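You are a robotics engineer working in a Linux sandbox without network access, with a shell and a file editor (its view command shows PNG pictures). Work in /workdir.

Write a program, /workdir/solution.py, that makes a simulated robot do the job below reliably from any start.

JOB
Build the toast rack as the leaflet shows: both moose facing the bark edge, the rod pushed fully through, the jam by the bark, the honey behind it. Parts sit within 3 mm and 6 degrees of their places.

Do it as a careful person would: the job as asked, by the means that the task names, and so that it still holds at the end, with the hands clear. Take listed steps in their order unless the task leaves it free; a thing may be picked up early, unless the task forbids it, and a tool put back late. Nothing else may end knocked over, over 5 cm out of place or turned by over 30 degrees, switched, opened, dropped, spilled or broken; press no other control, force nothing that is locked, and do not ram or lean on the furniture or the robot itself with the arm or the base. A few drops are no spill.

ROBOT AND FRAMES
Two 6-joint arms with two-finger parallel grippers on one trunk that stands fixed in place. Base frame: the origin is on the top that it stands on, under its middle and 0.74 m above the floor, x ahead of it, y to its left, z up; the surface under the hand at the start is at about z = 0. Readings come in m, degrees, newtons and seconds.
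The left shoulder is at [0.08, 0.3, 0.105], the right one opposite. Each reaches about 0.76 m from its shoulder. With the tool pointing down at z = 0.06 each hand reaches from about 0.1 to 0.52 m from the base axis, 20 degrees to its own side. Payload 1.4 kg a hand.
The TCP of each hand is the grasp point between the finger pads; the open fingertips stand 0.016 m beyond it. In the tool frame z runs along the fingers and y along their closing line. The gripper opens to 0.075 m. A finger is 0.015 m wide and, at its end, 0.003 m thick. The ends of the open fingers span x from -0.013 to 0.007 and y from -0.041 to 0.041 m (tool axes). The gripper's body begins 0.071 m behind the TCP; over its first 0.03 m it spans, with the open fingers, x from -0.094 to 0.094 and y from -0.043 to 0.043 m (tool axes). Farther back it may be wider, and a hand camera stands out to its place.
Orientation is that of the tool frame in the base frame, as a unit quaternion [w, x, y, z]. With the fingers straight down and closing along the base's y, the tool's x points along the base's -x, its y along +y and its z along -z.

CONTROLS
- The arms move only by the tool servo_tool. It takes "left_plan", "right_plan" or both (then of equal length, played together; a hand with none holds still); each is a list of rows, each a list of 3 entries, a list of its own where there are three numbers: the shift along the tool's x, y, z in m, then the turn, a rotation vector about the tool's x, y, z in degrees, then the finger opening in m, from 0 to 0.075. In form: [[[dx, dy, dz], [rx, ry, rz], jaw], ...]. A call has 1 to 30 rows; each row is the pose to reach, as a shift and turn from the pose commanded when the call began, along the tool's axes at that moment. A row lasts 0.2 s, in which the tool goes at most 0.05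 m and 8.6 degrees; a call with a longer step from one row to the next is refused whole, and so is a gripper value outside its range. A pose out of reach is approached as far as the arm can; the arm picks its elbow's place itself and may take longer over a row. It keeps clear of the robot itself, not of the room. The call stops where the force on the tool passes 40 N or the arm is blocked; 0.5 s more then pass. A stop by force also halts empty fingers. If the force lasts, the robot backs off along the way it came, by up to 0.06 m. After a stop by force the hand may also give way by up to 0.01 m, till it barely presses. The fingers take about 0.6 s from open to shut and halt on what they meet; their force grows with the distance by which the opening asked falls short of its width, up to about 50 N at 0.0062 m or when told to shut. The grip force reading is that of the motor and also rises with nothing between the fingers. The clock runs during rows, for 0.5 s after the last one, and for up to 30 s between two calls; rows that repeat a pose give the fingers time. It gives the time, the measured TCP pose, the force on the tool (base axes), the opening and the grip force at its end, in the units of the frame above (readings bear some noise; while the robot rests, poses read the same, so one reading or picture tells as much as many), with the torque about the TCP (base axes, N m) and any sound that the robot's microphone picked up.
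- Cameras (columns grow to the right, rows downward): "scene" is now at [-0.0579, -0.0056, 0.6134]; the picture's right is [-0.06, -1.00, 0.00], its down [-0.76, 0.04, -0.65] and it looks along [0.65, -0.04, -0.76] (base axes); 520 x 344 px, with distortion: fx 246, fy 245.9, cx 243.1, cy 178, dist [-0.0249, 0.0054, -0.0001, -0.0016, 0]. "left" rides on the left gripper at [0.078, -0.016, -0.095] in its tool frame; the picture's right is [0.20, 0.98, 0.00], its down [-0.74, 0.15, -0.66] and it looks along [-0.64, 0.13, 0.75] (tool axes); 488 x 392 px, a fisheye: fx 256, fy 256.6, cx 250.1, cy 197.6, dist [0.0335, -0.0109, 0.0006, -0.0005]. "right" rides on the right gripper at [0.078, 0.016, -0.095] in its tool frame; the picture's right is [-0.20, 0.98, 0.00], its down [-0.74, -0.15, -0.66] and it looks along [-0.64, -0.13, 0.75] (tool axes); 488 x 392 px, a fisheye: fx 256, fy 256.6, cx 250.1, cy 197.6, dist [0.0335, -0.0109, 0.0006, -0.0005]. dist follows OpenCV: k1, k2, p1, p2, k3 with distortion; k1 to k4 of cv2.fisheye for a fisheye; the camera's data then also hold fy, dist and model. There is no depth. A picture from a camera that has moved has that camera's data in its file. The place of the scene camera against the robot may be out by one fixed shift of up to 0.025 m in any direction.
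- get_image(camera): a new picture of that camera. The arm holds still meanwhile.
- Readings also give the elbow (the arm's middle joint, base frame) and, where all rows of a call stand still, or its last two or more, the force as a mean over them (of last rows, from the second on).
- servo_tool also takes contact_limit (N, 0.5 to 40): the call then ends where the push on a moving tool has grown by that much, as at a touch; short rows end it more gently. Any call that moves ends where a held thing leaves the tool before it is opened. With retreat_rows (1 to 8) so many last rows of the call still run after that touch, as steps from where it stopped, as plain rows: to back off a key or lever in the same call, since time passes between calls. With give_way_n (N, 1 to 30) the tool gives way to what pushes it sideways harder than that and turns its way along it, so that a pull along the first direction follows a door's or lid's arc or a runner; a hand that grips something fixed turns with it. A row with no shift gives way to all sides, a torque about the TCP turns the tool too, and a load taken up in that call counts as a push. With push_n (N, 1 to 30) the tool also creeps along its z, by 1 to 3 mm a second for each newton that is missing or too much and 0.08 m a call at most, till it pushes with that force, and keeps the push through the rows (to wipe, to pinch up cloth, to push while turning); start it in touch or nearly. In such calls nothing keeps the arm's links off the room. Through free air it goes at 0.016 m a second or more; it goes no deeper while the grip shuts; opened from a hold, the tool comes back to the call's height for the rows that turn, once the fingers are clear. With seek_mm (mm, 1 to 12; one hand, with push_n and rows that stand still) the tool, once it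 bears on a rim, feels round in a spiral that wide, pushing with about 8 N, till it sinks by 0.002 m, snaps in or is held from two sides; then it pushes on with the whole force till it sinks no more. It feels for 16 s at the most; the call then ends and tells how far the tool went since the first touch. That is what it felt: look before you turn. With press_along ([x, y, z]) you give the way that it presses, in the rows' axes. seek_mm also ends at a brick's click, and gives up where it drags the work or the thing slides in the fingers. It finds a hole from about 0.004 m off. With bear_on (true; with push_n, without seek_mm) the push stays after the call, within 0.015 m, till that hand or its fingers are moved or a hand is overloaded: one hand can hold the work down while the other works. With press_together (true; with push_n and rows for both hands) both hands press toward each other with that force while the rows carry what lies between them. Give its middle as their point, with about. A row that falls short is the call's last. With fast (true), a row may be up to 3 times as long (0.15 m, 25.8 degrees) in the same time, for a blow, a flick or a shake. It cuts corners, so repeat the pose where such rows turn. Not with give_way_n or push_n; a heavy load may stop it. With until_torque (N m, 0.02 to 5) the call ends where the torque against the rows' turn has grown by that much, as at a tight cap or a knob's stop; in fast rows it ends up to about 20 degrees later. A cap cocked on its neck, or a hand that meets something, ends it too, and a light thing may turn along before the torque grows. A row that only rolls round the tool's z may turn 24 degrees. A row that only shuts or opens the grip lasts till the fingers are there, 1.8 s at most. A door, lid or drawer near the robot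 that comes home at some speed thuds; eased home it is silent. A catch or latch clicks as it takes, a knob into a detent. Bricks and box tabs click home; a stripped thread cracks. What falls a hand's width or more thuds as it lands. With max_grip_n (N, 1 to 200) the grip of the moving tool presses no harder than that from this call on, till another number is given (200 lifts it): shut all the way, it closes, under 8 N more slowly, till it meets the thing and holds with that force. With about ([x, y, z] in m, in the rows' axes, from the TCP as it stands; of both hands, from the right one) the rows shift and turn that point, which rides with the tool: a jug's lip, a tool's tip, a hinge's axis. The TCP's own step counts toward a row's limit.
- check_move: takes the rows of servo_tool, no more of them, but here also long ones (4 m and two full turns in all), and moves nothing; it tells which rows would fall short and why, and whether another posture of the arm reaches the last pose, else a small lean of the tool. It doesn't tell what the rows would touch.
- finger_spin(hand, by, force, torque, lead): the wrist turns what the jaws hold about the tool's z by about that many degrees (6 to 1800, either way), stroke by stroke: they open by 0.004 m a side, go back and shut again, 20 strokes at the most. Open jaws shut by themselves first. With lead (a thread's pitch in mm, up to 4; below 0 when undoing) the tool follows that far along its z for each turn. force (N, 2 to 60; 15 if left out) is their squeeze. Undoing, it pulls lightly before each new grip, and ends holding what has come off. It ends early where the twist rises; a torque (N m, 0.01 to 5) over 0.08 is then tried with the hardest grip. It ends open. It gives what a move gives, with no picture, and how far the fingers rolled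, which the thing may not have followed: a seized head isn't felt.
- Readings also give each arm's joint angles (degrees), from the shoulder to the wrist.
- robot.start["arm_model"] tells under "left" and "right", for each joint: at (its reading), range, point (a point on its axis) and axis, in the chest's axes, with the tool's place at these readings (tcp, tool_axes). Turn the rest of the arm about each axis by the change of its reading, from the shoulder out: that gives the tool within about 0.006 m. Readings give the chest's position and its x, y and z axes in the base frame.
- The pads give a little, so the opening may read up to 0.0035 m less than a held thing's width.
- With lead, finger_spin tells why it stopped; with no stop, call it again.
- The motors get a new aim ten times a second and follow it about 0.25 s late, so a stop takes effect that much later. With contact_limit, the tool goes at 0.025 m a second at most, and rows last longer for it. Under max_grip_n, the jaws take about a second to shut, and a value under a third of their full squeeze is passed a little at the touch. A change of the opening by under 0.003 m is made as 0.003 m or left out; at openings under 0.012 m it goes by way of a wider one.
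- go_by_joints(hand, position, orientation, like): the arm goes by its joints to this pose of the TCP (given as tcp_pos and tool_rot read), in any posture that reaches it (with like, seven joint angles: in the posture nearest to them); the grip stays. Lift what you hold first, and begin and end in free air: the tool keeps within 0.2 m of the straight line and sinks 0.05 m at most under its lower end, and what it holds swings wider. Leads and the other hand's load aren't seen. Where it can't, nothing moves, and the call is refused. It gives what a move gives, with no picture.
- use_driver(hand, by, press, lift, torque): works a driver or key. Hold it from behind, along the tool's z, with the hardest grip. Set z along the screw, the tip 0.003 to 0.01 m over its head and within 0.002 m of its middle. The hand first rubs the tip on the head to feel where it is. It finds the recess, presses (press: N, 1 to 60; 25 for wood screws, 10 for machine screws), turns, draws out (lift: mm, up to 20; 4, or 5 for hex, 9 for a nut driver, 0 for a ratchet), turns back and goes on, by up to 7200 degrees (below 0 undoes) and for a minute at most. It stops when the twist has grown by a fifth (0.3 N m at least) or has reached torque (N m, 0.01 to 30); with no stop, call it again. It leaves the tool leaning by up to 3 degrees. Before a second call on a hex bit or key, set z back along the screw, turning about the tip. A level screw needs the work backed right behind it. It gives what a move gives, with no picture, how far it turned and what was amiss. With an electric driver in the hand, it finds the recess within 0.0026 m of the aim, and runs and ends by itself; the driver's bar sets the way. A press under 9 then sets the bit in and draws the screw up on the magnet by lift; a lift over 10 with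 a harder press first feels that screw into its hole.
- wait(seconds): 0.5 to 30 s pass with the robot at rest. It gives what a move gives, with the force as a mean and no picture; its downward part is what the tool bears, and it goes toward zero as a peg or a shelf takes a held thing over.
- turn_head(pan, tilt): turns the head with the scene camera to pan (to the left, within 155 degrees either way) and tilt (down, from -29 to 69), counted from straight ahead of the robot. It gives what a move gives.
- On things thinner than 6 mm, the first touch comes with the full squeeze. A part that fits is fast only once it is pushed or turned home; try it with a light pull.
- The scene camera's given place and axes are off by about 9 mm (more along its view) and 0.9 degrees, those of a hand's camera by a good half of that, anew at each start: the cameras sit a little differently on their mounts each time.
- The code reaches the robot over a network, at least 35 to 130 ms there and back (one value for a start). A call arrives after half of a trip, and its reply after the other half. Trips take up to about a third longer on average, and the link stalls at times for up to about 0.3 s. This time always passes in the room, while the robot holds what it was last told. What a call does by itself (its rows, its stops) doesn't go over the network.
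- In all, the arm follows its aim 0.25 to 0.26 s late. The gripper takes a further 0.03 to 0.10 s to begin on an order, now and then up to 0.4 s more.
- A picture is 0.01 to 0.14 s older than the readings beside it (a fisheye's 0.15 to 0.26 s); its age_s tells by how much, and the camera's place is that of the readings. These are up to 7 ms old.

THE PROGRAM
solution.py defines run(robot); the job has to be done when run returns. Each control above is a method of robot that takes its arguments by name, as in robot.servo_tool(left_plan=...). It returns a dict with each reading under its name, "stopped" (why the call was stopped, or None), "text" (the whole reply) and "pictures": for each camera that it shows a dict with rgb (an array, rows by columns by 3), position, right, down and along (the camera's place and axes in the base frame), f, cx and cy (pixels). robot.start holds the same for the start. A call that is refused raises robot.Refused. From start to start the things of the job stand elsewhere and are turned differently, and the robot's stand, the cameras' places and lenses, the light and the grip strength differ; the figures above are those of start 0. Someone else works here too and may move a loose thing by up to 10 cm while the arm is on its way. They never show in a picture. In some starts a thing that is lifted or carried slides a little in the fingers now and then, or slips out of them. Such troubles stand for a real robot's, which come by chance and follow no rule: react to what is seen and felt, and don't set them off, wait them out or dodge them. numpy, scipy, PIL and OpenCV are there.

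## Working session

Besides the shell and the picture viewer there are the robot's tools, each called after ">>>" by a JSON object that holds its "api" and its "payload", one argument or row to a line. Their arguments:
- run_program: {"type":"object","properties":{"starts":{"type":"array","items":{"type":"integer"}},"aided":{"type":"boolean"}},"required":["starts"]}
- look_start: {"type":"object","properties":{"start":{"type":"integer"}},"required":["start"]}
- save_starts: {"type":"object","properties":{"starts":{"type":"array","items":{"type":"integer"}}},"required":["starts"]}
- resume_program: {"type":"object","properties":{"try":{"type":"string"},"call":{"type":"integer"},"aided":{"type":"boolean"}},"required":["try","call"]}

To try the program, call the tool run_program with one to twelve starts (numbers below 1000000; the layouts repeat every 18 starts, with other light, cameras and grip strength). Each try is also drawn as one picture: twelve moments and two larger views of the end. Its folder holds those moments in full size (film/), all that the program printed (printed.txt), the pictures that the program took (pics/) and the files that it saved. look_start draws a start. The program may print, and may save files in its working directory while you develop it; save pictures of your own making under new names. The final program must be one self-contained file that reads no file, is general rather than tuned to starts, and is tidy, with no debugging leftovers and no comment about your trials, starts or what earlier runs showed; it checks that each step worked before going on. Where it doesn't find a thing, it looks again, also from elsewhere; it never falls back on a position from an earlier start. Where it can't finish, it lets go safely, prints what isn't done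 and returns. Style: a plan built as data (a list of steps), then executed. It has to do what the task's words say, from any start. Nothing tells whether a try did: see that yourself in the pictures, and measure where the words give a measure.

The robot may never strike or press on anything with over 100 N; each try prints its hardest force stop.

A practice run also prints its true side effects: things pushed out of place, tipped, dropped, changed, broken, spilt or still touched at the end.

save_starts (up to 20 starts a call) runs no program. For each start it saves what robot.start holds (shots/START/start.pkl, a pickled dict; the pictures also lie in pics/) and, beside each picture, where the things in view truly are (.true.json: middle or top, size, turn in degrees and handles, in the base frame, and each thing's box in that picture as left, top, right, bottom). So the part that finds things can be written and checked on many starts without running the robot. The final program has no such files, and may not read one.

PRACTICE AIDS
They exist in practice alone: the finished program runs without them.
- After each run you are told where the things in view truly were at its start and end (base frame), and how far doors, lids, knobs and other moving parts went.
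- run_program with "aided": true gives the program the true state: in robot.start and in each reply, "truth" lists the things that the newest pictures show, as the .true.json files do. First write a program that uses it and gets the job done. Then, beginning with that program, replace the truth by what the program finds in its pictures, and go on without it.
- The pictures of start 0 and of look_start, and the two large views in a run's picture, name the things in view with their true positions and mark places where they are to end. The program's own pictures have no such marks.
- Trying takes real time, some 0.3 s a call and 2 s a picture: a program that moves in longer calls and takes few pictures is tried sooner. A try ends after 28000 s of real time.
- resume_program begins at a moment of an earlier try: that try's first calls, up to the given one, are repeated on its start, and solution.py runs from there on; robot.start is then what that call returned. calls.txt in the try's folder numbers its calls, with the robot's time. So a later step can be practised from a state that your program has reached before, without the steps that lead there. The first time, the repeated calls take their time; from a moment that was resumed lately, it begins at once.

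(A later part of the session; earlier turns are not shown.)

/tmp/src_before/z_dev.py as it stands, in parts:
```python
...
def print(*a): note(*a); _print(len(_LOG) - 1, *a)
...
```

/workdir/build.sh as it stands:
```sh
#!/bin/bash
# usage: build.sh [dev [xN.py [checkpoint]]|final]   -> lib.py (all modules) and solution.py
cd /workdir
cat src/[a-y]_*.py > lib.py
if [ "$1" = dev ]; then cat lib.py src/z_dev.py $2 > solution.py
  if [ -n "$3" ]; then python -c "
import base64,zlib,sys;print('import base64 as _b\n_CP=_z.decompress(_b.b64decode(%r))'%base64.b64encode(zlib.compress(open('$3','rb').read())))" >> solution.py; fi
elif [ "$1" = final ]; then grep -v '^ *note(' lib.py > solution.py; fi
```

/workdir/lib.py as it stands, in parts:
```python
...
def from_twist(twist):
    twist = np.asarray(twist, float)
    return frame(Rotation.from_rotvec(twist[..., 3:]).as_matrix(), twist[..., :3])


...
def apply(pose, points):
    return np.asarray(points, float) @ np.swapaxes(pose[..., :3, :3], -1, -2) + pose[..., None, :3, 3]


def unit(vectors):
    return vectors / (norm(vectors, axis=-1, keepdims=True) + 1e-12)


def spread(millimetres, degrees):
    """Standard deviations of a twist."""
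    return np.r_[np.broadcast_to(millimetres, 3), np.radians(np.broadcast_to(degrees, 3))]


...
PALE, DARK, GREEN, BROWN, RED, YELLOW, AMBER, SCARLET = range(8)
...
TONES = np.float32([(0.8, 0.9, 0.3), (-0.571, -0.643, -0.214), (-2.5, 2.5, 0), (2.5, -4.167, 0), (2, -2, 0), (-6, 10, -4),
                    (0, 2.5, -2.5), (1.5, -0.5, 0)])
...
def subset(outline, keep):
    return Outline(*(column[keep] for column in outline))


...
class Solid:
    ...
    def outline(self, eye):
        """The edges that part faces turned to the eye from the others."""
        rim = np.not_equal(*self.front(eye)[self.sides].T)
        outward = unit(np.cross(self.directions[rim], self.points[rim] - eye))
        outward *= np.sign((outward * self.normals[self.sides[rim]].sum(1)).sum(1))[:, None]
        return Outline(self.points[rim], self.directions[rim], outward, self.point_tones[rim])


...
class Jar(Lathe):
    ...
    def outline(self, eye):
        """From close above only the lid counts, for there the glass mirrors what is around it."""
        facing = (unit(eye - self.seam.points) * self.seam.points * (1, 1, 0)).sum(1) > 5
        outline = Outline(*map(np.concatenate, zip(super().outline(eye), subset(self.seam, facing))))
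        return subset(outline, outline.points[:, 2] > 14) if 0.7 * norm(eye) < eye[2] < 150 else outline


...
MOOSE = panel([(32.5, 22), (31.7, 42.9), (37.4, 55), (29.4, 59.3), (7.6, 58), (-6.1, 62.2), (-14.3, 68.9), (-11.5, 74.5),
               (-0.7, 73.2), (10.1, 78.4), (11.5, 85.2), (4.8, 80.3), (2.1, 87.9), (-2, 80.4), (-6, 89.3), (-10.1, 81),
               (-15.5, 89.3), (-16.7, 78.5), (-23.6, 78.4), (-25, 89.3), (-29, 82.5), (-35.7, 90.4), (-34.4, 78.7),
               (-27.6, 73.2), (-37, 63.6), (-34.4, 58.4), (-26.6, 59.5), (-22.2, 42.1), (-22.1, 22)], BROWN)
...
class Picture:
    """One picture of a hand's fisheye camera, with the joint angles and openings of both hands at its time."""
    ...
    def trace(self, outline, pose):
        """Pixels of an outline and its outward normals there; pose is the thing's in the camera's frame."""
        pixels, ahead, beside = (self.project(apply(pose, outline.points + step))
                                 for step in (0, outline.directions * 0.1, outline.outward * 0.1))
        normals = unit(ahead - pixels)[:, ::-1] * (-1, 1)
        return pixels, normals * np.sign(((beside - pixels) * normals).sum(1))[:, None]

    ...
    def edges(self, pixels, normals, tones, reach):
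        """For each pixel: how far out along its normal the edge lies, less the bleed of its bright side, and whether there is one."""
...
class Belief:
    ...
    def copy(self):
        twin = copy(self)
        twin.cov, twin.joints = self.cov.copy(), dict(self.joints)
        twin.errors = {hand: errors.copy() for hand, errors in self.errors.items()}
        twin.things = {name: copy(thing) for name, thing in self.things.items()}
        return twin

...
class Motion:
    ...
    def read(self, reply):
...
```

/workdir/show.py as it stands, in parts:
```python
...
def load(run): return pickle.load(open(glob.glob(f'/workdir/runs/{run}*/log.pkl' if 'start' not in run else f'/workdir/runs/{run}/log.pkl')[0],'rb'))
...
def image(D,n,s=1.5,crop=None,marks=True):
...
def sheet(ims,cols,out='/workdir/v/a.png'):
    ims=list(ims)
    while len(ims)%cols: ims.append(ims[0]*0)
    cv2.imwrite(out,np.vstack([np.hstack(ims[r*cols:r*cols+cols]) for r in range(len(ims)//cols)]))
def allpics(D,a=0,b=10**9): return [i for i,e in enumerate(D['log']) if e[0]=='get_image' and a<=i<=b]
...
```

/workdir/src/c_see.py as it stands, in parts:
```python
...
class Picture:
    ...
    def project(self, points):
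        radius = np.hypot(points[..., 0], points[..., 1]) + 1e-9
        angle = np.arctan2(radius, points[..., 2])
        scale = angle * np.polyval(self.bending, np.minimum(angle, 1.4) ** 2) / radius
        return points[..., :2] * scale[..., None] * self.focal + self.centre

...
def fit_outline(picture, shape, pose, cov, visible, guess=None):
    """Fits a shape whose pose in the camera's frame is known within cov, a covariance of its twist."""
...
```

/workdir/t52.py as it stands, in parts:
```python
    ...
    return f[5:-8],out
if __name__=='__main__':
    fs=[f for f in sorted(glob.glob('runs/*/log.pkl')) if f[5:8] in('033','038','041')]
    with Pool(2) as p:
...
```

```bash
cd /workdir; head -4 runs/044_start205/calls.txt; wc -l runs/044_start205/calls.txt; python - <<'E'
from show import *
D=load('044_start205')
for n in (1,2,259,306,527): print(n,D['log'][n][0],D['log'][n][2].get('time'))
import re
T={float(l.split()[1]):l.strip() for l in open('runs/044_start205/calls.txt') if re.match(r'\d+ [\d.]+ s',l)}
for n in (259,306,527):
    t=D['log'][n][2].get('time') or D['log'][n-1][2]['time']; print(n,[v for k,v in T.items() if abs(k-t)<1.5])
E
```

```text
1 1.8 s servo_tool
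2 3.6 s servo_tool
3 6.5 s servo_tool
4 7.5 s wait
1204 runs/044_start205/calls.txt
1 wait 424.7
2 servo_tool 426.3
259 get_image None
306 servo_tool 939.2
527 servo_tool 1381.6
259 ['532 855.2 s servo_tool', '533 856.3 s wait', '534 856.4 s get_image']
306 ['581 939.2 s servo_tool']
527 ['802 1381.6 s servo_tool', '803 1382.9 s servo_tool']
```

```bash
cd /workdir; ./build.sh dev x0.py runs/044_start205/cp_trouble_527.pkl
```

```text
(no output)
```

>>> {"api": "resume_program", "payload": {
  "try": "044_start205",
  "call": 802
}}

```text
start 205: the program ran to its end; ended at 7221 s after 2592 calls; force stops 0; side effects: none; picture: runs/045_start205/film.png
truly, at the start (base frame, m): slotted maple block middle [0.299, 0.125, 0.017], turned -91.0 degrees; moose end panel middle [0.321, 0.456, 0.065], turned -95.0 degrees; small fir divider middle [0.346, -0.101, 0.058], turned -87.0 degrees; medium fir divider middle [0.431, -0.097, 0.068], turned -87.0 degrees; tall fir divider middle [0.396, 0.334, 0.078], turned -95.0 degrees; medium fir divider middle [0.437, -0.213, 0.068], turned -87.0 degrees; small fir divider middle [0.352, -0.217, 0.058], turned -87.0 degrees; moose end panel middle [0.312, 0.34, 0.065], turned -95.0 degrees; brass tie rod middle [0.25, -0.164, 0.027], turned -87.0 degrees; mini jam jar middle [0.275, 0.515, 0.035], turned -132.0 degrees; mini honey jar middle [0.256, 0.4, 0.035], turned 131.0 degrees; moose parts board middle [0.311, 0.399, 0.013], turned -95.0 degrees; fir parts board middle [0.344, -0.159, 0.014], turned -87.0 degrees; cracker pack middle [0.28, -0.537, 0.011], turned -88.0 degrees; marshmallow pack middle [0.18, -0.553, 0.012], turned -94.0 degrees; brown pizza box left lid wing middle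 [0.383, -0.662, 0.002], turned to 0.0 degrees (shut 90.0, open 0.0)
truly, at the end (base frame, m): slotted maple block middle [0.298, 0.125, 0.017], turned -91.0 degrees; moose end panel middle [0.298, 0.012, 0.073], turned -1.0 degrees; small fir divider middle [0.299, 0.142, 0.066], turned -1.0 degrees; medium fir divider middle [0.298, 0.064, 0.076], turned -1.0 degrees; tall fir divider middle [0.299, 0.09, 0.086], turned 179.0 degrees; medium fir divider middle [0.299, 0.116, 0.076], turned 179.0 degrees; small fir divider middle [0.298, 0.038, 0.066], turned 179.0 degrees; moose end panel middle [0.3, 0.168, 0.073], turned -1.0 degrees; brass tie rod middle [0.299, 0.084, 0.044], turned -91.0 degrees; mini jam jar middle [0.271, 0.222, 0.045], turned -99.0 degrees; mini honey jar middle [0.329, 0.222, 0.045], turned 70.0 degrees; moose parts board middle [0.311, 0.399, 0.013], turned -95.0 degrees; cracker pack middle [0.28, -0.537, 0.011], turned -88.0 degrees; marshmallow pack middle [0.18, -0.553, 0.012], turned -94.0 degrees; fir parts board middle [0.349, -0.158, 0.014], turned -88.0 degrees; milk chocolate middle [0.095, -0.555, 0.008], turned -87.0 degrees
truly, parts that move: brown pizza box left lid wing turns from 90 (shut) to 0 (open) degrees: 0 at the start, 0 to 0 on the way, 0 at the end; brown pizza box left back ear turns from 90 (shut) to 0 (open) degrees: 0 at the start, 0 to 0 on the way, 0 at the end; brown pizza box left side turns from 90 (shut) to 0 (open) degrees: 0 at the start, 0 to 0 on the way, 0 at the end; brown pizza box left front ear turns from 90 (shut) to 0 (open) degrees: -0 at the start, -0 to -0 on the way, -0 at the end; brown pizza box back wall turns from 90 (shut) to 0 (open) degrees: -0 at the start, -0 to -0 on the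 way, -0 at the end
61 Setback at 'thread the rod through the panels': the rod caught on a panel
527 Setback at 'thread the rod through the panels': the first moose was not found
687 Setback at 'set a moose into slot 7, facing the bark': the first moose was not where it had been
1229 Setback at 'set a moose into slot 7, facing the bark': the first moose was not found
1750 Setback at 'set a moose into slot 7, facing the bark': the first moose was not found
1783 Setback at 'set a moose into slot 7, facing the bark': the fingers missed the first moose
2341 Setback at 'set a moose into slot 7, facing the bark': the first moose was not found
2404 Setback at 'set a moose into slot 7, facing the bark': the first moose was not where it had been
2592 The toast rack is built.
cpu 1760 calls 2593 time 7221
```

```bash
cd /workdir; cp final_v3.py solution.py; ls -la runs/045_start205/log.pkl; cat > t53.py <<'E'
from show import *
D=load('045_start205')
keep=lambda n:n<130 or 660<n<720 or 1750<n<1800 or n>2330
L=[e if keep(i) or e[0]!='get_image' else (e[0],e[1],{}) for i,e in enumerate(D['log'])]
ev=[e for e in D['ev'] if keep(e['n']) or e['kind']=='note']
import os; os.makedirs('runs/145_start205',exist_ok=True); pickle.dump(dict(log=L,ev=ev,state=D['state']),open('runs/145_start205/log.pkl','wb'))
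E
python t53.py; python show.py 145_start205 list 22 62 | grep -v " NO 0 0.00" | grep -v "fir " | cut -c1-150
```

```text
-rw-r--r-- 1 agent agent 546757877 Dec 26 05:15 runs/045_start205/log.pkl
23 p23 r rod ok 99 0.80 m1 [-0.3 -0.1  0.3  0.1 -0.1  0. ]
23 # at ['rod'] [ 0.4 -0.8 -0.1  0.2  0.2  0.3]
24 # shut 17.4
29 p29 r rod ok 64 0.76 m3 [-0.2  0.2 -0.3 -0.3 -0.5  0. ]
33 p33 l block ok 17 1.00 m2 [-0.1 -0.5  1.1 -0.2 -0.  -0.2]
33 p33 l first moose NO 32 0.27 m7 [ 0.6  0.4 -1.2 -0.1  0.5  0.1]
33 p33 l rod ok 57 0.70 m2 [ 0.6  1.3 -2.9  0.   0.1 -0.1]
36 p36 l block NO 14 1.00 m1 [-1.1  0.5 -0.4  0.1  0.2 -0.1]
36 p36 l first moose NO 36 0.35 m4 [-1.2  0.9 -1.7  0.4  1.3 -0. ]
36 p36 l rod ok 116 0.89 m2 [ 0.1  1.3  0.7  0.3 -0.3  0.1]
39 p39 l block ok 15 0.79 m2 [-0.5 -0.6  0.3 -0.   0.1 -0.3]
39 p39 l first moose NO 45 0.45 m3 [ 0.5 -0.1 -0.8  0.1  1.   0.3]
39 p39 l rod ok 101 0.83 m1 [ 0.4  0.4  0.1  0.1 -0.2  0. ]
42 p42 l block ok 24 0.96 m2 [-0.5 -0.7 -0.4  0.1  0.1 -0.3]
42 p42 l first moose NO 24 0.25 m12 [-0.4 -0.5  2.4 -0.2 -2.  -0.2]
42 p42 l rod ok 55 0.59 m5 [ 0.6  0.8  0.1  0.  -0.4 -0. ]
42 # helper ['block', 'rod', 'rod', 'block', 'rod', 'block', 'rod']
45 p45 l block ok 24 0.96 m1 [-0.  -0.4  0.1 -0.   0.  -0.1]
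45 p45 l first moose NO 17 0.18 m7 [-0.3  0.   0.8 -0.1  0.5  0.2]
45 p45 l rod ok 58 0.64 m5 [ 1.   0.3  0.4  0.1 -0.5 -0.1]
45 # rod [-0.9 -0.8  1.4  0.3 -0.4 -0.3]
49 # rod 20 7.28 [-1.0, -6.8, 1.0]
52 p52 l first moose NO 30 0.26 m12 [ 2.7 -3.   5.1 -0.7 -1.8 -0.2]
55 p55 l first moose NO 24 0.20 m12 [-1.7  1.1  2.1  0.  -2.4 -0.2]
59 p59 l first moose NO 32 0.28 m20 [-1.6 -5.4  4.4 -1.  -1.  -0. ]
61 # Setback at 'thread the rod through the panels': the rod caught on a panel
```

```bash
cd /workdir; python show.py 145_start205 pics 33 36 39 42 45 52; python show.py 145_start205 notes 60 700 | cut -c1-150 | head -70
```

```text
61 # Setback at 'thread the rod through the panels': the rod caught on a panel
91 # loose first moose [294.7  11.4  72.5] False
106 # loose first moose [382.9 116.4  25. ] False
115 # loose first moose [301.3  55.4  25. ] False
124 # loose first moose [232.4 126.5  25. ] False
140 # loose first moose [270.1  65.9  25. ] False
149 # loose first moose [261.1 -37.7  25. ] False
158 # loose first moose [315.6 111.9  25. ] False
173 # loose first moose [244.8  26.3  25. ] False
183 # loose first moose [300.7   9.5  25. ] False
192 # loose first moose [ 241.6 -101.1   25. ] False
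207 # loose first moose [290.2 504.   25. ] False
216 # loose first moose [261.6 525.2  25. ] False
225 # loose first moose [171.9 462.6  25. ] False
240 # loose first moose [469.6 505.5  25. ] False
249 # loose first moose [531.4 354.7  25. ] False
258 # loose first moose [402.2 508.3  25. ] False
273 # loose first moose [246.4 262.8  25. ] False
277 # loose first moose [166.3 343.3  25. ] False
286 # loose first moose [225.1 163.1  25. ] False
301 # loose first moose [496.8 333.7  25. ] False
310 # loose first moose [295.  211.5  25. ] False
319 # loose first moose [454.1 277.1  25. ] False
334 # loose first moose [293.  669.3  25. ] False
343 # loose first moose [241.1 421.1  25. ] False
352 # loose first moose [293.6 416.5  25. ] False
367 # loose first moose [397.9 674.3  25. ] False
376 # loose first moose [443.7 626.9  25. ] False
385 # loose first moose [306.8 529.8  25. ] False
401 # loose first moose [224.1  -5.6  25. ] False
401 # loose first moose [  74.1 -291.4   25. ] False
401 # loose first moose [ 73.6 343.6  25. ] False
416 # loose first moose [445.4 103.3  25. ] False
425 # loose first moose [426.5 136.1  25. ] False
434 # loose first moose [389.7 -26.7  25. ] False
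449 # loose first moose [217.4 -39.5  25. ] False
459 # loose first moose [ 242.8 -195.5   25. ] False
459 # loose first moose [  77.2 -411.    25. ] False
474 # loose first moose [357.7 -95.5  25. ] False
483 # loose first moose [427.7 -95.8  25. ] False
492 # loose first moose [ 349.8 -219.5   25. ] False
508 # loose first moose [49.6 18.  25. ] False
517 # loose first moose [-42.4 126.5  25. ] False
526 # loose first moose [170.9  71.5  25. ] False
527 # Setback at 'thread the rod through the panels': the first moose was not found
548 # loose first moose [233.1  97.3  25. ] False
557 # loose first moose [305.1  43.7  25. ] False
566 # loose first moose [318.   85.8  25. ] False
582 # loose first moose [241.2  -1.5  25. ] True [232.  -44.2  26.3] [ 0.  -0.3  1. ] [-0.9 -0.4 -0.1] None
591 # STOP 10 (right hand): the force on the tool changed by as much as []
608 # loose rod [ 169.2 -142.1   25. ] True [ 147.4 -136.9   14.1] [ 0.  -1.   0.1] [1. 0. 0.] None
608 # take first moose 1 left [-20.2   9.3  77.9] [ 0.3 -0.9 -0.3] 46.63 None
614 # before []
635 # loose first moose [231.9 -44.   26.3] False
650 # loose first moose [289.8 -22.2  25. ] False
660 # loose first moose [226.5  58.   25. ] False
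672 # loose first moose [ 208.5 -161.9   25. ] False
687 # loose first moose [223.3 -41.   25. ] True [232.2 -44.4  25.9] [-0.  -0.3  1. ] [-0.9 -0.4 -0.2] None
687 # Setback at 'set a moose into slot 7, facing the bark': the first moose was not where it had been
689 # take first moose 1 right [-0.  11.  -9.2] [ 0.  -1.   0.1] 40.0 None
694 # before []
```

View /workdir/v/a.png

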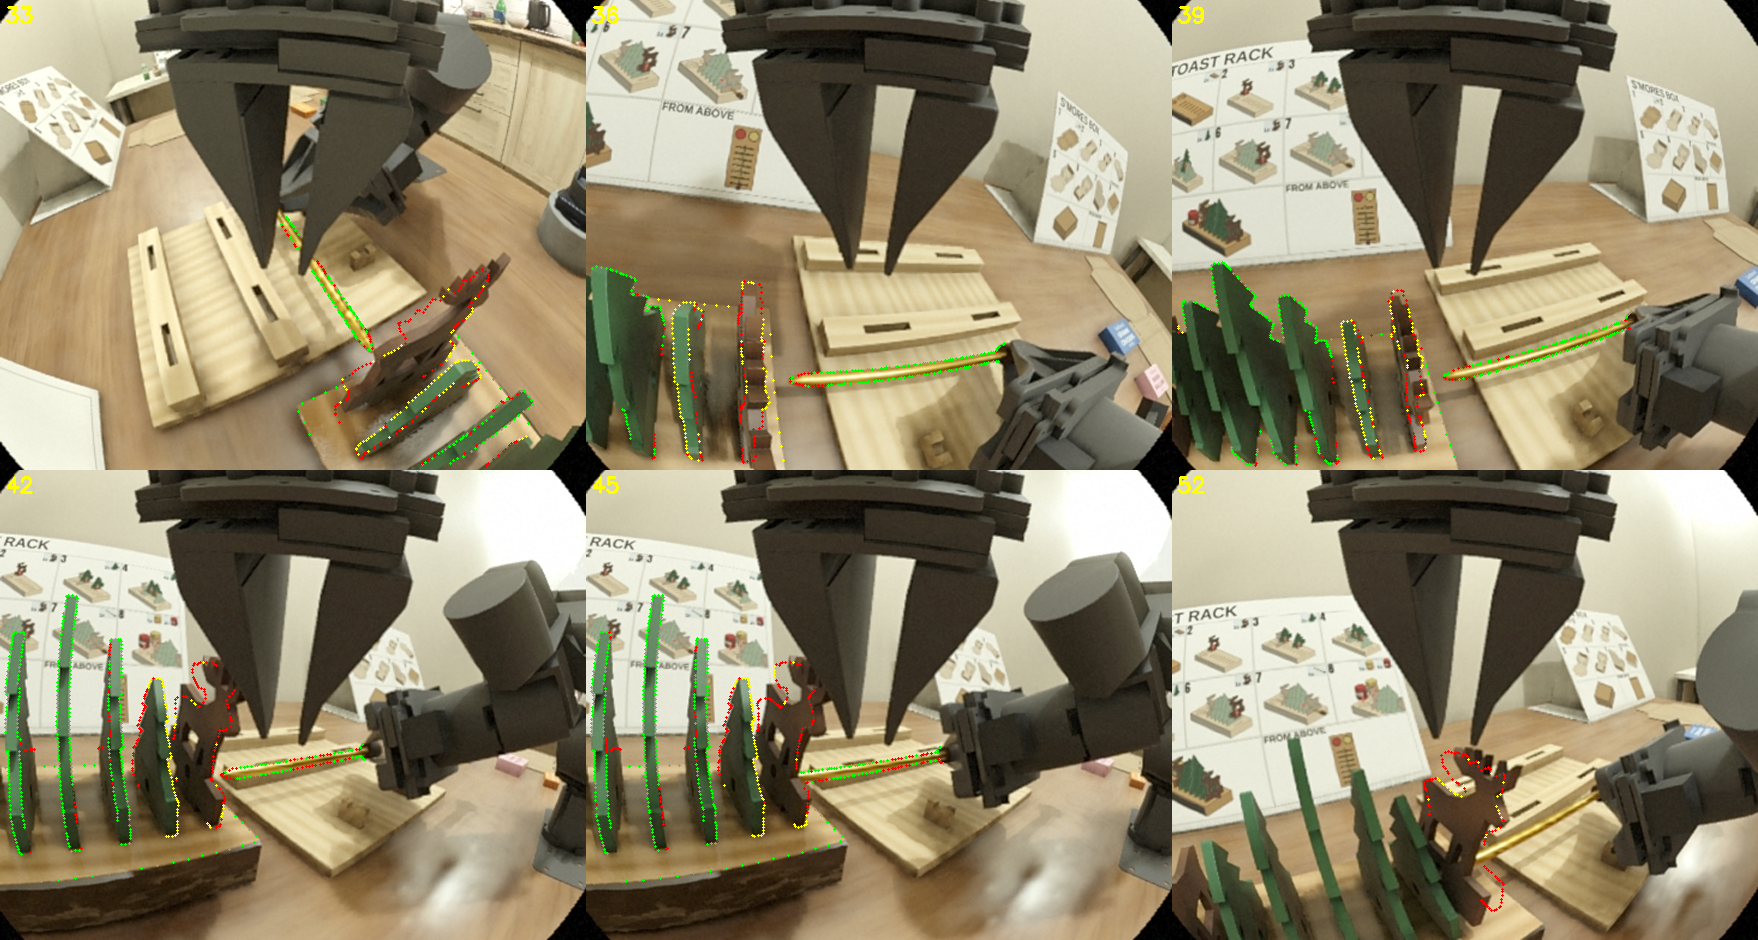

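```bash
cd /workdir; python - <<'E'
from show import *
D=load('145_start205')
ids=allpics(D,83,91)[-3:]+allpics(D,678,700)[:6]
print(ids)
sheet([image(D,n,1.2,marks=n>690) for n in ids],3)
E
python show.py 145_start205 notes 694 2600 | grep -v False | cut -c1-150 | head -50
```

```text
[85, 88, 91, 678, 681, 684, 687, 694, 698]
694 # before []
1229 # Setback at 'set a moose into slot 7, facing the bark': the first moose was not found
1750 # Setback at 'set a moose into slot 7, facing the bark': the first moose was not found
1773 # loose first moose [259.3   2.8  25. ] True [231.9 -43.6  27.2] [ 0.  -0.3  1. ] [-0.9 -0.4 -0.1] None
1773 # take first moose 1 right [-15.2   9.6  72. ] [-0.2 -1.   0.2] 46.63 None
1778 # before ['first moose']
1781 # at ['first moose'] [-0.5 -1.  -1.4 -0.2  0.1 -0.1]
1782 # shut 51.0
1783 # Setback at 'set a moose into slot 7, facing the bark': the fingers missed the first moose
1804 # loose first moose [231.9 -43.8  26.3] True [232.7 -44.3  28.7] [-0.  -0.3  0.9] [-0.9 -0.4 -0.2] None
1804 # take first moose 1 right [ -0.    9.6 -11.7] [ 0.  -1.   0.3] 40.0 None
1808 # before []
2341 # Setback at 'set a moose into slot 7, facing the bark': the first moose was not found
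2364 # loose first moose [230.5 -23.6  25. ] True [232.9 -43.1  25.3] [ 0.  -0.3  1. ] [-0.9 -0.4 -0.1] None
2364 # take first moose 1 right [-17.1  11.   74.2] [ 0.1 -1.  -0.1] 46.63 None
2368 # before []
2404 # loose first moose [244.4   2.1  25. ] True [232.  -42.6  27. ] [ 0.  -0.3  1. ] [-0.9 -0.4 -0.1] None
2404 # Setback at 'set a moose into slot 7, facing the bark': the first moose was not where it had been
2406 # take first moose 1 right [29.2 11.  29.6] [-0.1 -1.   0. ] 59.27 None
2411 # before ['first moose']
2414 # at ['first moose'] [ 1.3 -1.7 -2.2  0.2  0.5  0.7]
2417 # at ['first moose'] [ 2.2 -1.6 -1.6  0.6  1.   0.9]
2420 # at [] [ 3.1 -1.5 -1.2  0.5  0.7 -0.1]
2421 # shut 58.9
2423 # pass (array([356.2,  71. , 232.9]), array([-22.,   0.,  67.]), array([ 0.9,  0. , -0.5]), 'block')
2430 # before ['first moose']
2433 # at ['first moose'] [ 0.6 -0.  -0.8  0.   0.2  0.3]
2434 # shut 5.5
2447 # second opinion True 2 [ 1.1  0.   1.5  0.  -0.4 -0.1]
2451 # way in ['block', 'first moose']
2454 # hover 0 0 [ 0.7 -0.2  1.1 -0.3 -0.3  0.5]
2457 # hover 0 0 [ 0.1  1.3 -0.6  0.3 -0.2  0.1]
2460 # hover 0 0 [-0.3  0.7 -0.6  0.2  0.1  0.1]
2463 # hover 0 0 [ 0.1 -0.5 -1.2 -0.1  0.  -0.3]
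2464 # down 14.27 [0.1, -0.4, 2.0]
2464 # height -0.27
2468 # placed first moose ['first moose'] [ 0.1  0.3 -0.2  0.2  0.5  0.3]
2468 # take rod 0.22 right [ 10.8  -0.  -12.9] [-1.   0.   0.2] 18.0 block
2473 # before ['rod']
2476 # at ['rod'] [ 0.1  0.7  0.5 -0.3 -0.2  0.1]
2477 # shut 17.7
2495 # helper ['block', 'first moose', 'rod', 'block', 'first moose', 'rod', 'block', 'first moose', 'rod', 'block', 'first moose', 'rod']
2498 # rod [-1.3  0.5 -0.7 -0.3 -0.2  0. ]
2501 # rod [0.7 0.5 1.1 0.1 0.4 0.1]
2505 # rod 20 19.06 [-0.7, -0.8, -1.1]
2508 # rod 50 50.47 [-0.2, -0.3, -0.7]
2511 # rod 82 80.91 [-0.3, -0.3, -0.9]
2514 # rod 115 114.43 [-0.7, -1.4, -2.5]
2518 # left ['rod'] [ -0.4   0.  -58.7  -0.    0.6  -0. ]
2526 # push 6.0 [ 1.1 -0.7  3.5]
```

View /workdir/v/a.png

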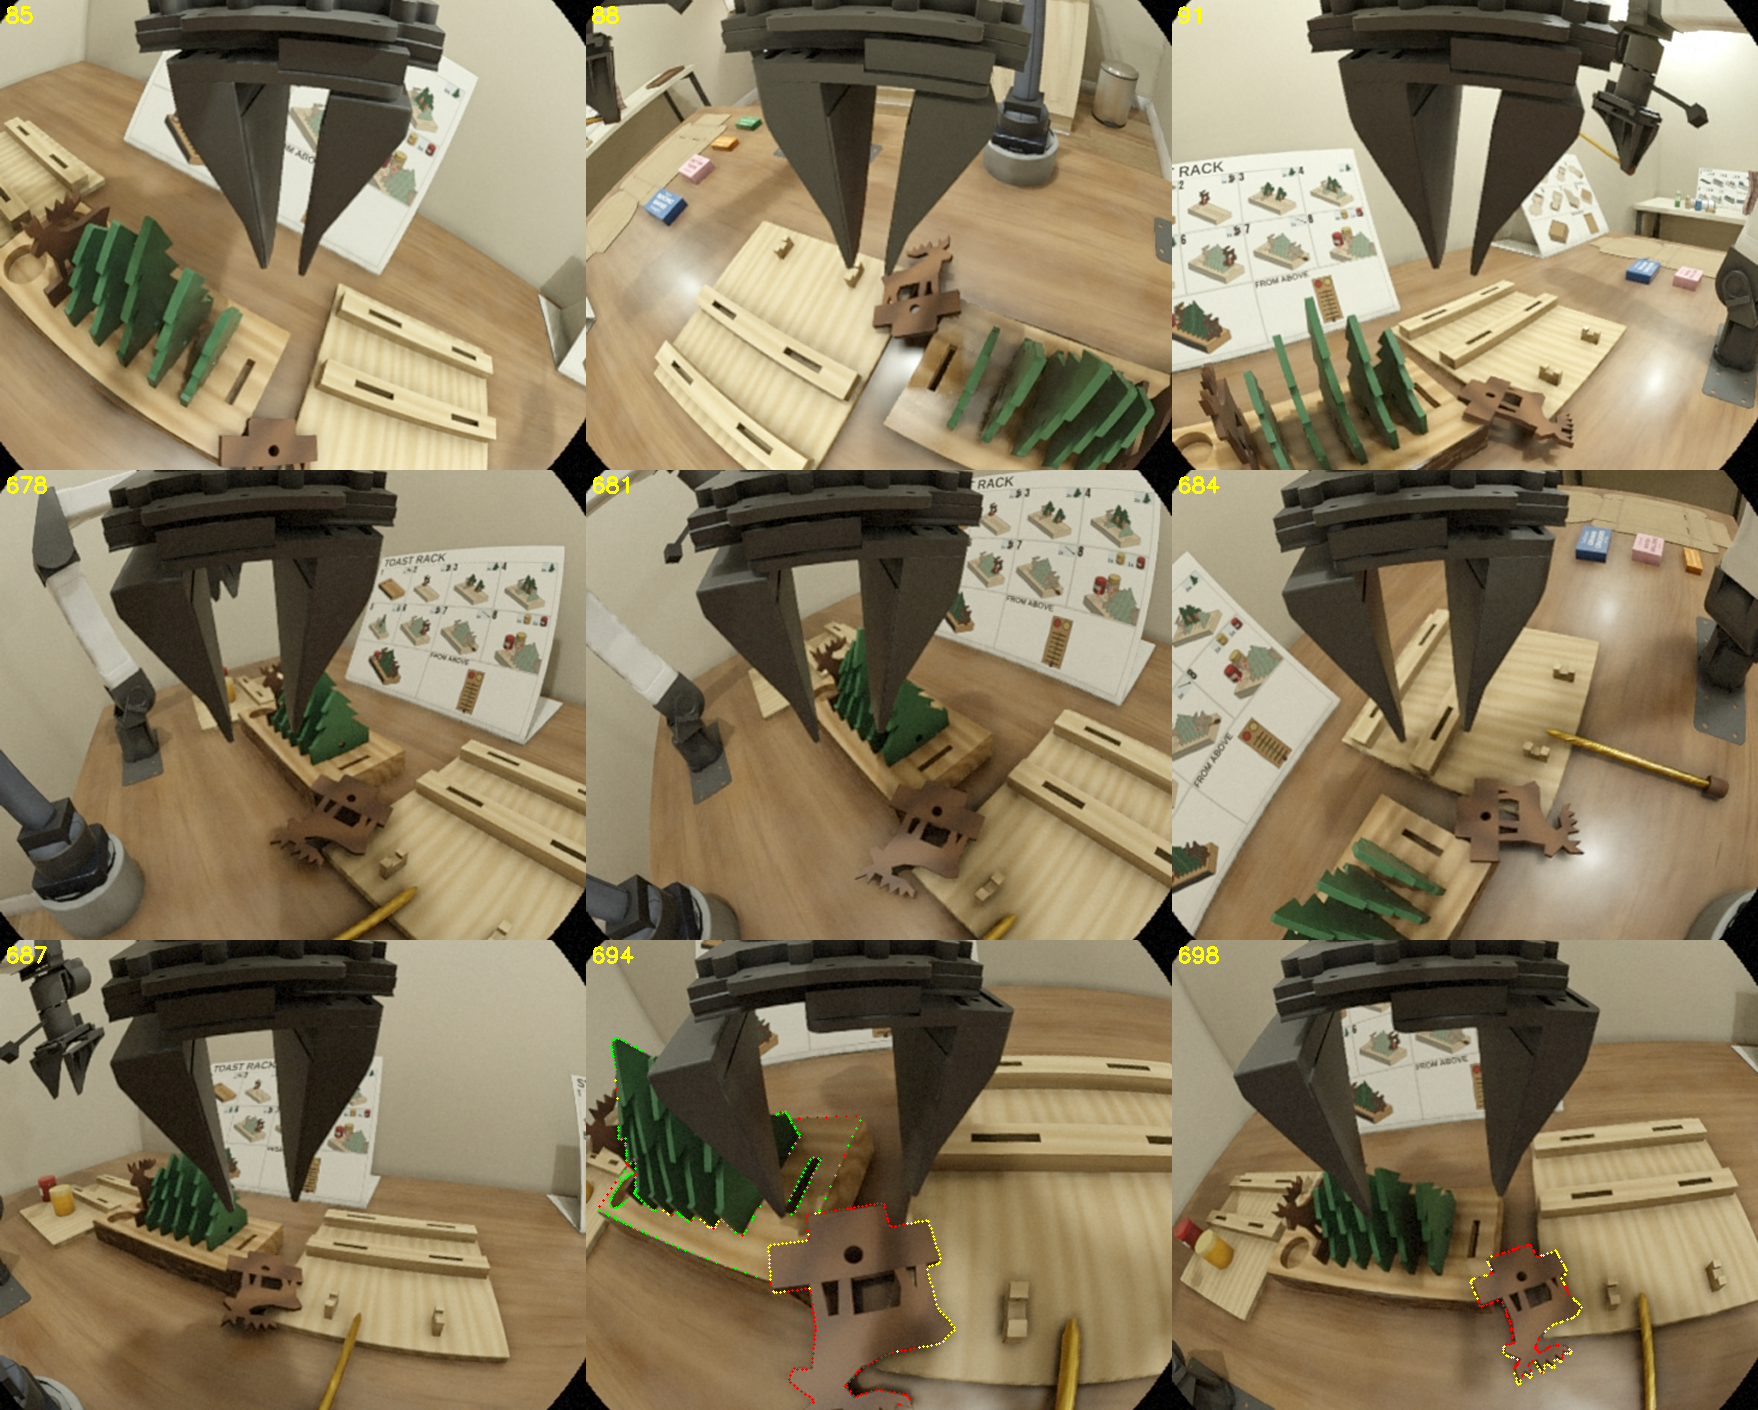

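```bash
cd /workdir; python - <<'E'
from show import *
from lib import TONES,BROWN
D=load('145_start205'); rows=[]
for n in (88,681,694,698):
    p=list(D['log'][n][2]['pictures'].values())[0]; rgb=cv2.GaussianBlur(p['rgb'].astype('f4'),(0,0),.6); L=np.log(rgb+6); r=[image(D,n,.9,marks=False)]
    for mix in (TONES[BROWN],(6,-6,0),(6,-9,3)):
        t=L@np.float32(mix); t=t-np.median(t[100:300,100:400]); r.append(cv2.resize(cv2.applyColorMap(np.clip(t*100+100,0,255).astype('u1'),cv2.COLORMAP_TURBO),None,fx=.9,fy=.9)[::-1,::-1])
    rows+=r
sheet(rows,4)
E
```

```text
(no output)
```

View /workdir/v/a.png

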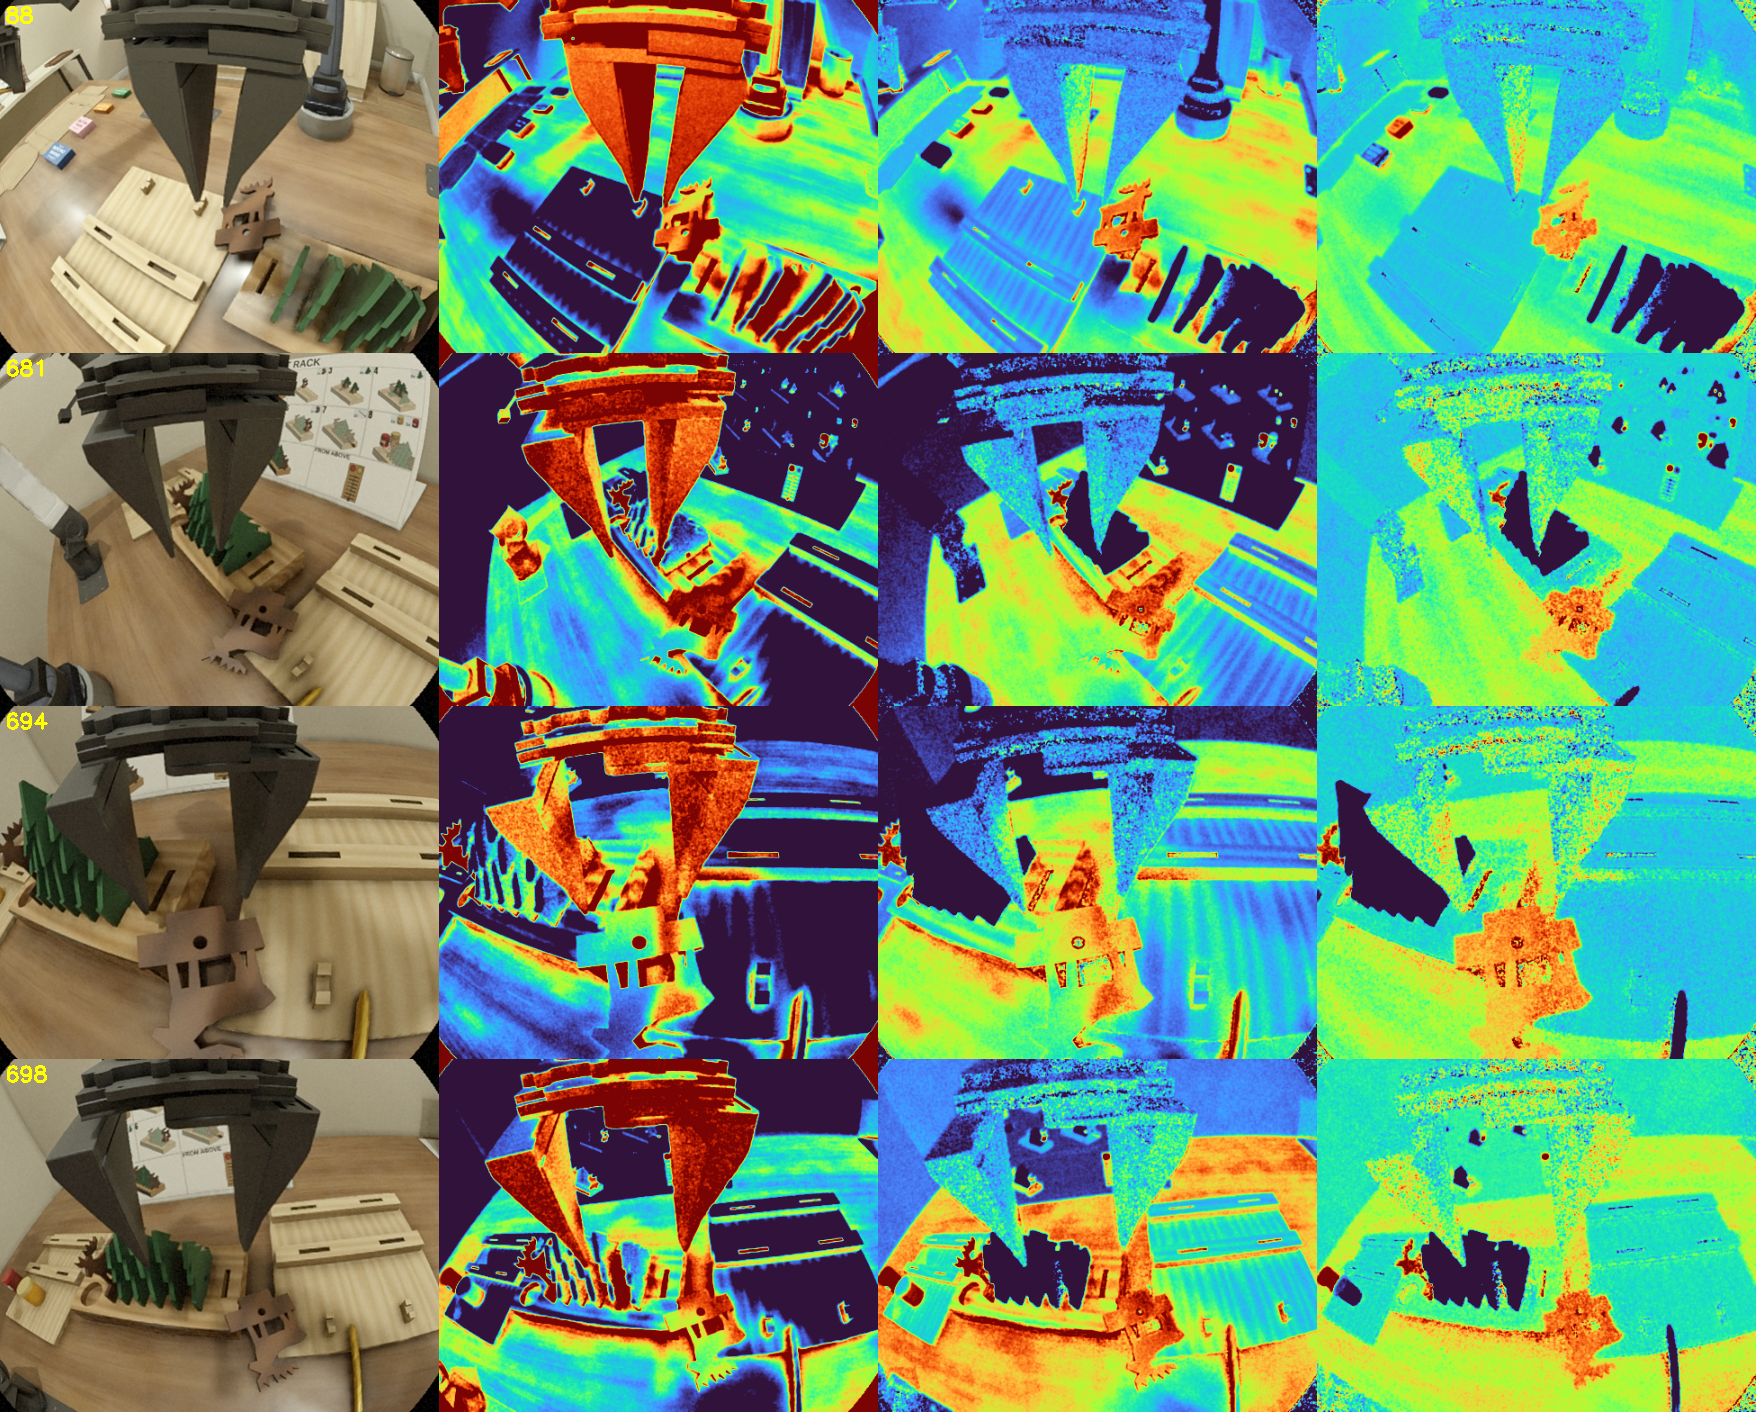

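```bash
cd /workdir; sed -n 136,149p src/a_kit.py; grep -n "\.colour\|BROWN" src/[a-y]*.py | cut -c1-170; cat > t54.py <<'E'
import lib
from lib import *
import pickle,glob
from multiprocessing import Pool
OLD=TONES[BROWN].copy()
C=[OLD,(4.25,-6.6,1.5),(6,-9.6,2.6),(7,-11,3.3),(7,-10.8,3.5),(7,-10.5,3.5)]
def one(f):
    D=pickle.load(open(f,'rb')); out=[]; rng=np.random.default_rng(0)
    E=[e for e in D['ev'] if e['kind']=='fit' and 'moose' in e['name'] and 'board' not in e['name'] and 'px' in e and len(e['px'])>30 and 'pictures' in D['log'][e['pic']][2]]
    fallen=f[5:8]=='145'
    E=[e for e in E if (e['name']=='first moose' and norm(apply(e['poses'][e['name']],[MOOSE.middle])[0]-(232,-44,26))<5 and e['fit'][3]>.3) ] if fallen else [e for e in E if not e['trial'] and e['fit'][3]>.45][::3]
    for e in E:
        p=Picture(list(D['log'][e['pic']][2]['pictures'].values())[0],e['hand'],e['joints'],e['gap'])
        o=p.outline(MOOSE,e['pose']); px,n=p.trace(o,e['pose']); k=norm(px[:,None]-e['px'],axis=-1).min(1)<1; px,n,t=px[k],n[k],o.tones[k]
        if len(px)<20: continue
        d=unit(rng.normal(size=2))*9; row=[]
        for c in C:
            TONES[BROWN]=c
            for q in (px,px+d):
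                off,found=p.edges(q,n,t,2.0); row.append((found&(np.abs(off)<.9)).mean())
        TONES[BROWN]=OLD; out.append(row)
    return fallen,out
if __name__=='__main__':
    fs=[f for f in sorted(glob.glob('runs/*/log.pkl')) if f[5:8] in('033','038','041','145')]
    with Pool(2) as p: R=p.map(one,fs,1)
    for fl in (False,True):
        a=np.array(sum([o for x,o in R if x==fl],[])); print('fallen',fl,len(a))
        for k,c in enumerate(C): print(c,np.percentile(a[:,2*k],[0,1,5,25,50]).round(2),'false',np.percentile(a[:,2*k+1],[50,95,100]).round(2),'worse by .15:',(a[:,2*k]<a[:,0]-.15).sum())
E
time python t54.py
```

```text
    """A polyhedron made of rings of corners, joined by quadrilaterals and capped at both ends."""

    convex = False

    def __init__(self, rings, tones):
        self.corners = rings.reshape(-1, 3)
        self.middle = (self.corners.min(0) + self.corners.max(0)) / 2
        self.radius = norm(self.corners - self.middle, axis=1).max()
        self.tones, self.colour = set(tones), tones[-1]
        index = np.arange(len(self.corners)).reshape(rings.shape[:2])
        onward = np.roll(index, -1, 1)
        bands = np.stack([index[:-1], onward[:-1], onward[1:], index[1:]], -1).reshape(-1, 4)
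        self.faces = [index[0, ::-1], index[-1], *bands]
        self.centres = np.array([self.corners[face].mean(0) for face in self.faces])
src/a_kit.py:105:PALE, DARK, GREEN, BROWN, RED, YELLOW, AMBER, SCARLET = range(8)
src/a_kit.py:144:        self.tones, self.colour = set(tones), tones[-1]
src/a_kit.py:212:        self.colour = body
src/a_kit.py:283:               (-27.6, 73.2), (-37, 63.6), (-34.4, 58.4), (-26.6, 59.5), (-22.2, 42.1), (-22.1, 22)], BROWN)
src/a_kit.py:288:ROD = Lathe([(7.5, -KNOB_LENGTH, BROWN), (9, 1.5 - KNOB_LENGTH, BROWN), (9, 0, BROWN),
src/e_find.py:51:    depths, alike = (column.reshape(clear.shape) for column in belief.sight(camera[:3, 3], rays.reshape(-1, 3), {shape.colour}, but))
src/e_find.py:55:    like = tones[..., shape.colour] - (1.2 if isinstance(shape, Jar) else 0.75)
src/e_find.py:56:    if shape.colour != GREEN:
src/e_find.py:119:            tone = np.where(picture.clear, cv2.GaussianBlur(picture.logs @ TONES[shape.colour], (0, 0), blur * 1.5), np.nan)
fallen False 981
[ 2.5   -4.167  0.   ] [0.44 0.51 0.59 0.78 0.91] false [0.14 0.28 0.59] worse by .15: 0
(4.25, -6.6, 1.5) [0.43 0.54 0.64 0.78 0.91] false [0.12 0.25 0.59] worse by .15: 0
(6, -9.6, 2.6) [0.43 0.58 0.66 0.8  0.91] false [0.14 0.28 0.59] worse by .15: 0
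(7, -11, 3.3) [0.42 0.6  0.67 0.81 0.91] false [0.13 0.29 0.59] worse by .15: 1
(7, -10.8, 3.5) [0.37 0.58 0.66 0.79 0.89] false [0.12 0.27 0.56] worse by .15: 11
(7, -10.5, 3.5) [0.36 0.54 0.61 0.73 0.84] false [0.11 0.25 0.53] worse by .15: 110
fallen True 47
[ 2.5   -4.167  0.   ] [0.33 0.34 0.36 0.41 0.51] false [0.12 0.17 0.19] worse by .15: 0
(4.25, -6.6, 1.5) [0.29 0.3  0.34 0.41 0.51] false [0.09 0.16 0.2 ] worse by .15: 0
(6, -9.6, 2.6) [0.34 0.35 0.37 0.43 0.53] false [0.12 0.19 0.21] worse by .15: 0
(7, -11, 3.3) [0.34 0.35 0.37 0.44 0.55] false [0.11 0.18 0.21] worse by .15: 0
(7, -10.8, 3.5) [0.29 0.29 0.35 0.43 0.54] false [0.09 0.18 0.22] worse by .15: 0
(7, -10.5, 3.5) [0.25 0.27 0.33 0.42 0.52] false [0.09 0.16 0.19] worse by .15: 0
real	0m6.793s
user	0m8.336s
sys	0m2.698s
```

```bash
cd /workdir; python - <<'E'
s=open('t54.py').read()
s=s.replace("C=[OLD,(4.25,-6.6,1.5),(6,-9.6,2.6),(7,-11,3.3),(7,-10.8,3.5),(7,-10.5,3.5)]","C=[OLD,(7,-11,3.3),(7,-11.5,3.8),(9,-14.3,4.6),(12,-19,6.3)]")
s=s.replace("[::3]","[::9]")
s=s.replace("""            for q in (px,px+d):
                off,found=p.edges(q,n,t,2.0); row.append((found&(np.abs(off)<.9)).mean())
""","""            vis=lambda o,tw:subset(o,norm(p.project(apply(e['pose'],o.points))[:,None]-e['px'],axis=-1).min(1)<3)
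            ft=fit_outline(p,MOOSE,e['pose'],np.diag(spread(1.5,1.5)**2),vis); row.append(ft.share)
            if c is OLD: ref=p.project(apply(e['pose']@from_twist(ft.twist),o.points[k]))
            mv.append(norm(p.project(apply(e['pose']@from_twist(ft.twist),o.points[k]))-ref,axis=1).mean())
            off,found=p.edges(px+d,n,t,2.0); row.append((found&(np.abs(off)<.9)).mean())
""").replace("row=[]","row=[]; mv=[]").replace("out.append(row)","out.append(row+mv)").replace("'worse by .15:'","'moved px',np.percentile(a[:,2*len(C)+k],[50,95,100]).round(2),'worse by .15:'")
open('t55.py','w').write(s)
E
time python t55.py
```

```text
fallen False 339
[ 2.5   -4.167  0.   ] [0.37 0.48 0.61 0.79 0.92] false [0.13 0.25 0.42] moved px [0. 0. 0.] worse by .15: 0
(7, -11, 3.3) [0.58 0.63 0.7  0.81 0.92] false [0.13 0.26 0.42] moved px [0.05 0.98 9.58] worse by .15: 1
(7, -11.5, 3.8) [0.62 0.65 0.7  0.81 0.92] false [0.13 0.25 0.42] moved px [0.05 0.98 9.57] worse by .15: 1
(9, -14.3, 4.6) [0.58 0.66 0.72 0.82 0.92] false [0.15 0.27 0.47] moved px [0.05 0.99 9.53] worse by .15: 1
(12, -19, 6.3) [0.62 0.68 0.73 0.83 0.92] false [0.16 0.29 0.47] moved px [0.05 1.07 9.52] worse by .15: 1
fallen True 47
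[ 2.5   -4.167  0.   ] [0.3  0.32 0.36 0.42 0.55] false [0.12 0.17 0.19] moved px [0. 0. 0.] worse by .15: 0
(7, -11, 3.3) [0.34 0.35 0.36 0.46 0.59] false [0.11 0.18 0.21] moved px [0.12 0.87 3.81] worse by .15: 0
(7, -11.5, 3.8) [0.33 0.34 0.37 0.48 0.58] false [0.11 0.19 0.22] moved px [0.15 2.11 3.82] worse by .15: 0
(9, -14.3, 4.6) [0.36 0.37 0.41 0.49 0.6 ] false [0.13 0.21 0.24] moved px [0.17 2.09 3.77] worse by .15: 0
(12, -19, 6.3) [0.41 0.41 0.45 0.52 0.63] false [0.16 0.23 0.27] moved px [0.17 2.08 3.83] worse by .15: 0
real	0m25.343s
user	0m40.873s
sys	0m4.718s
```

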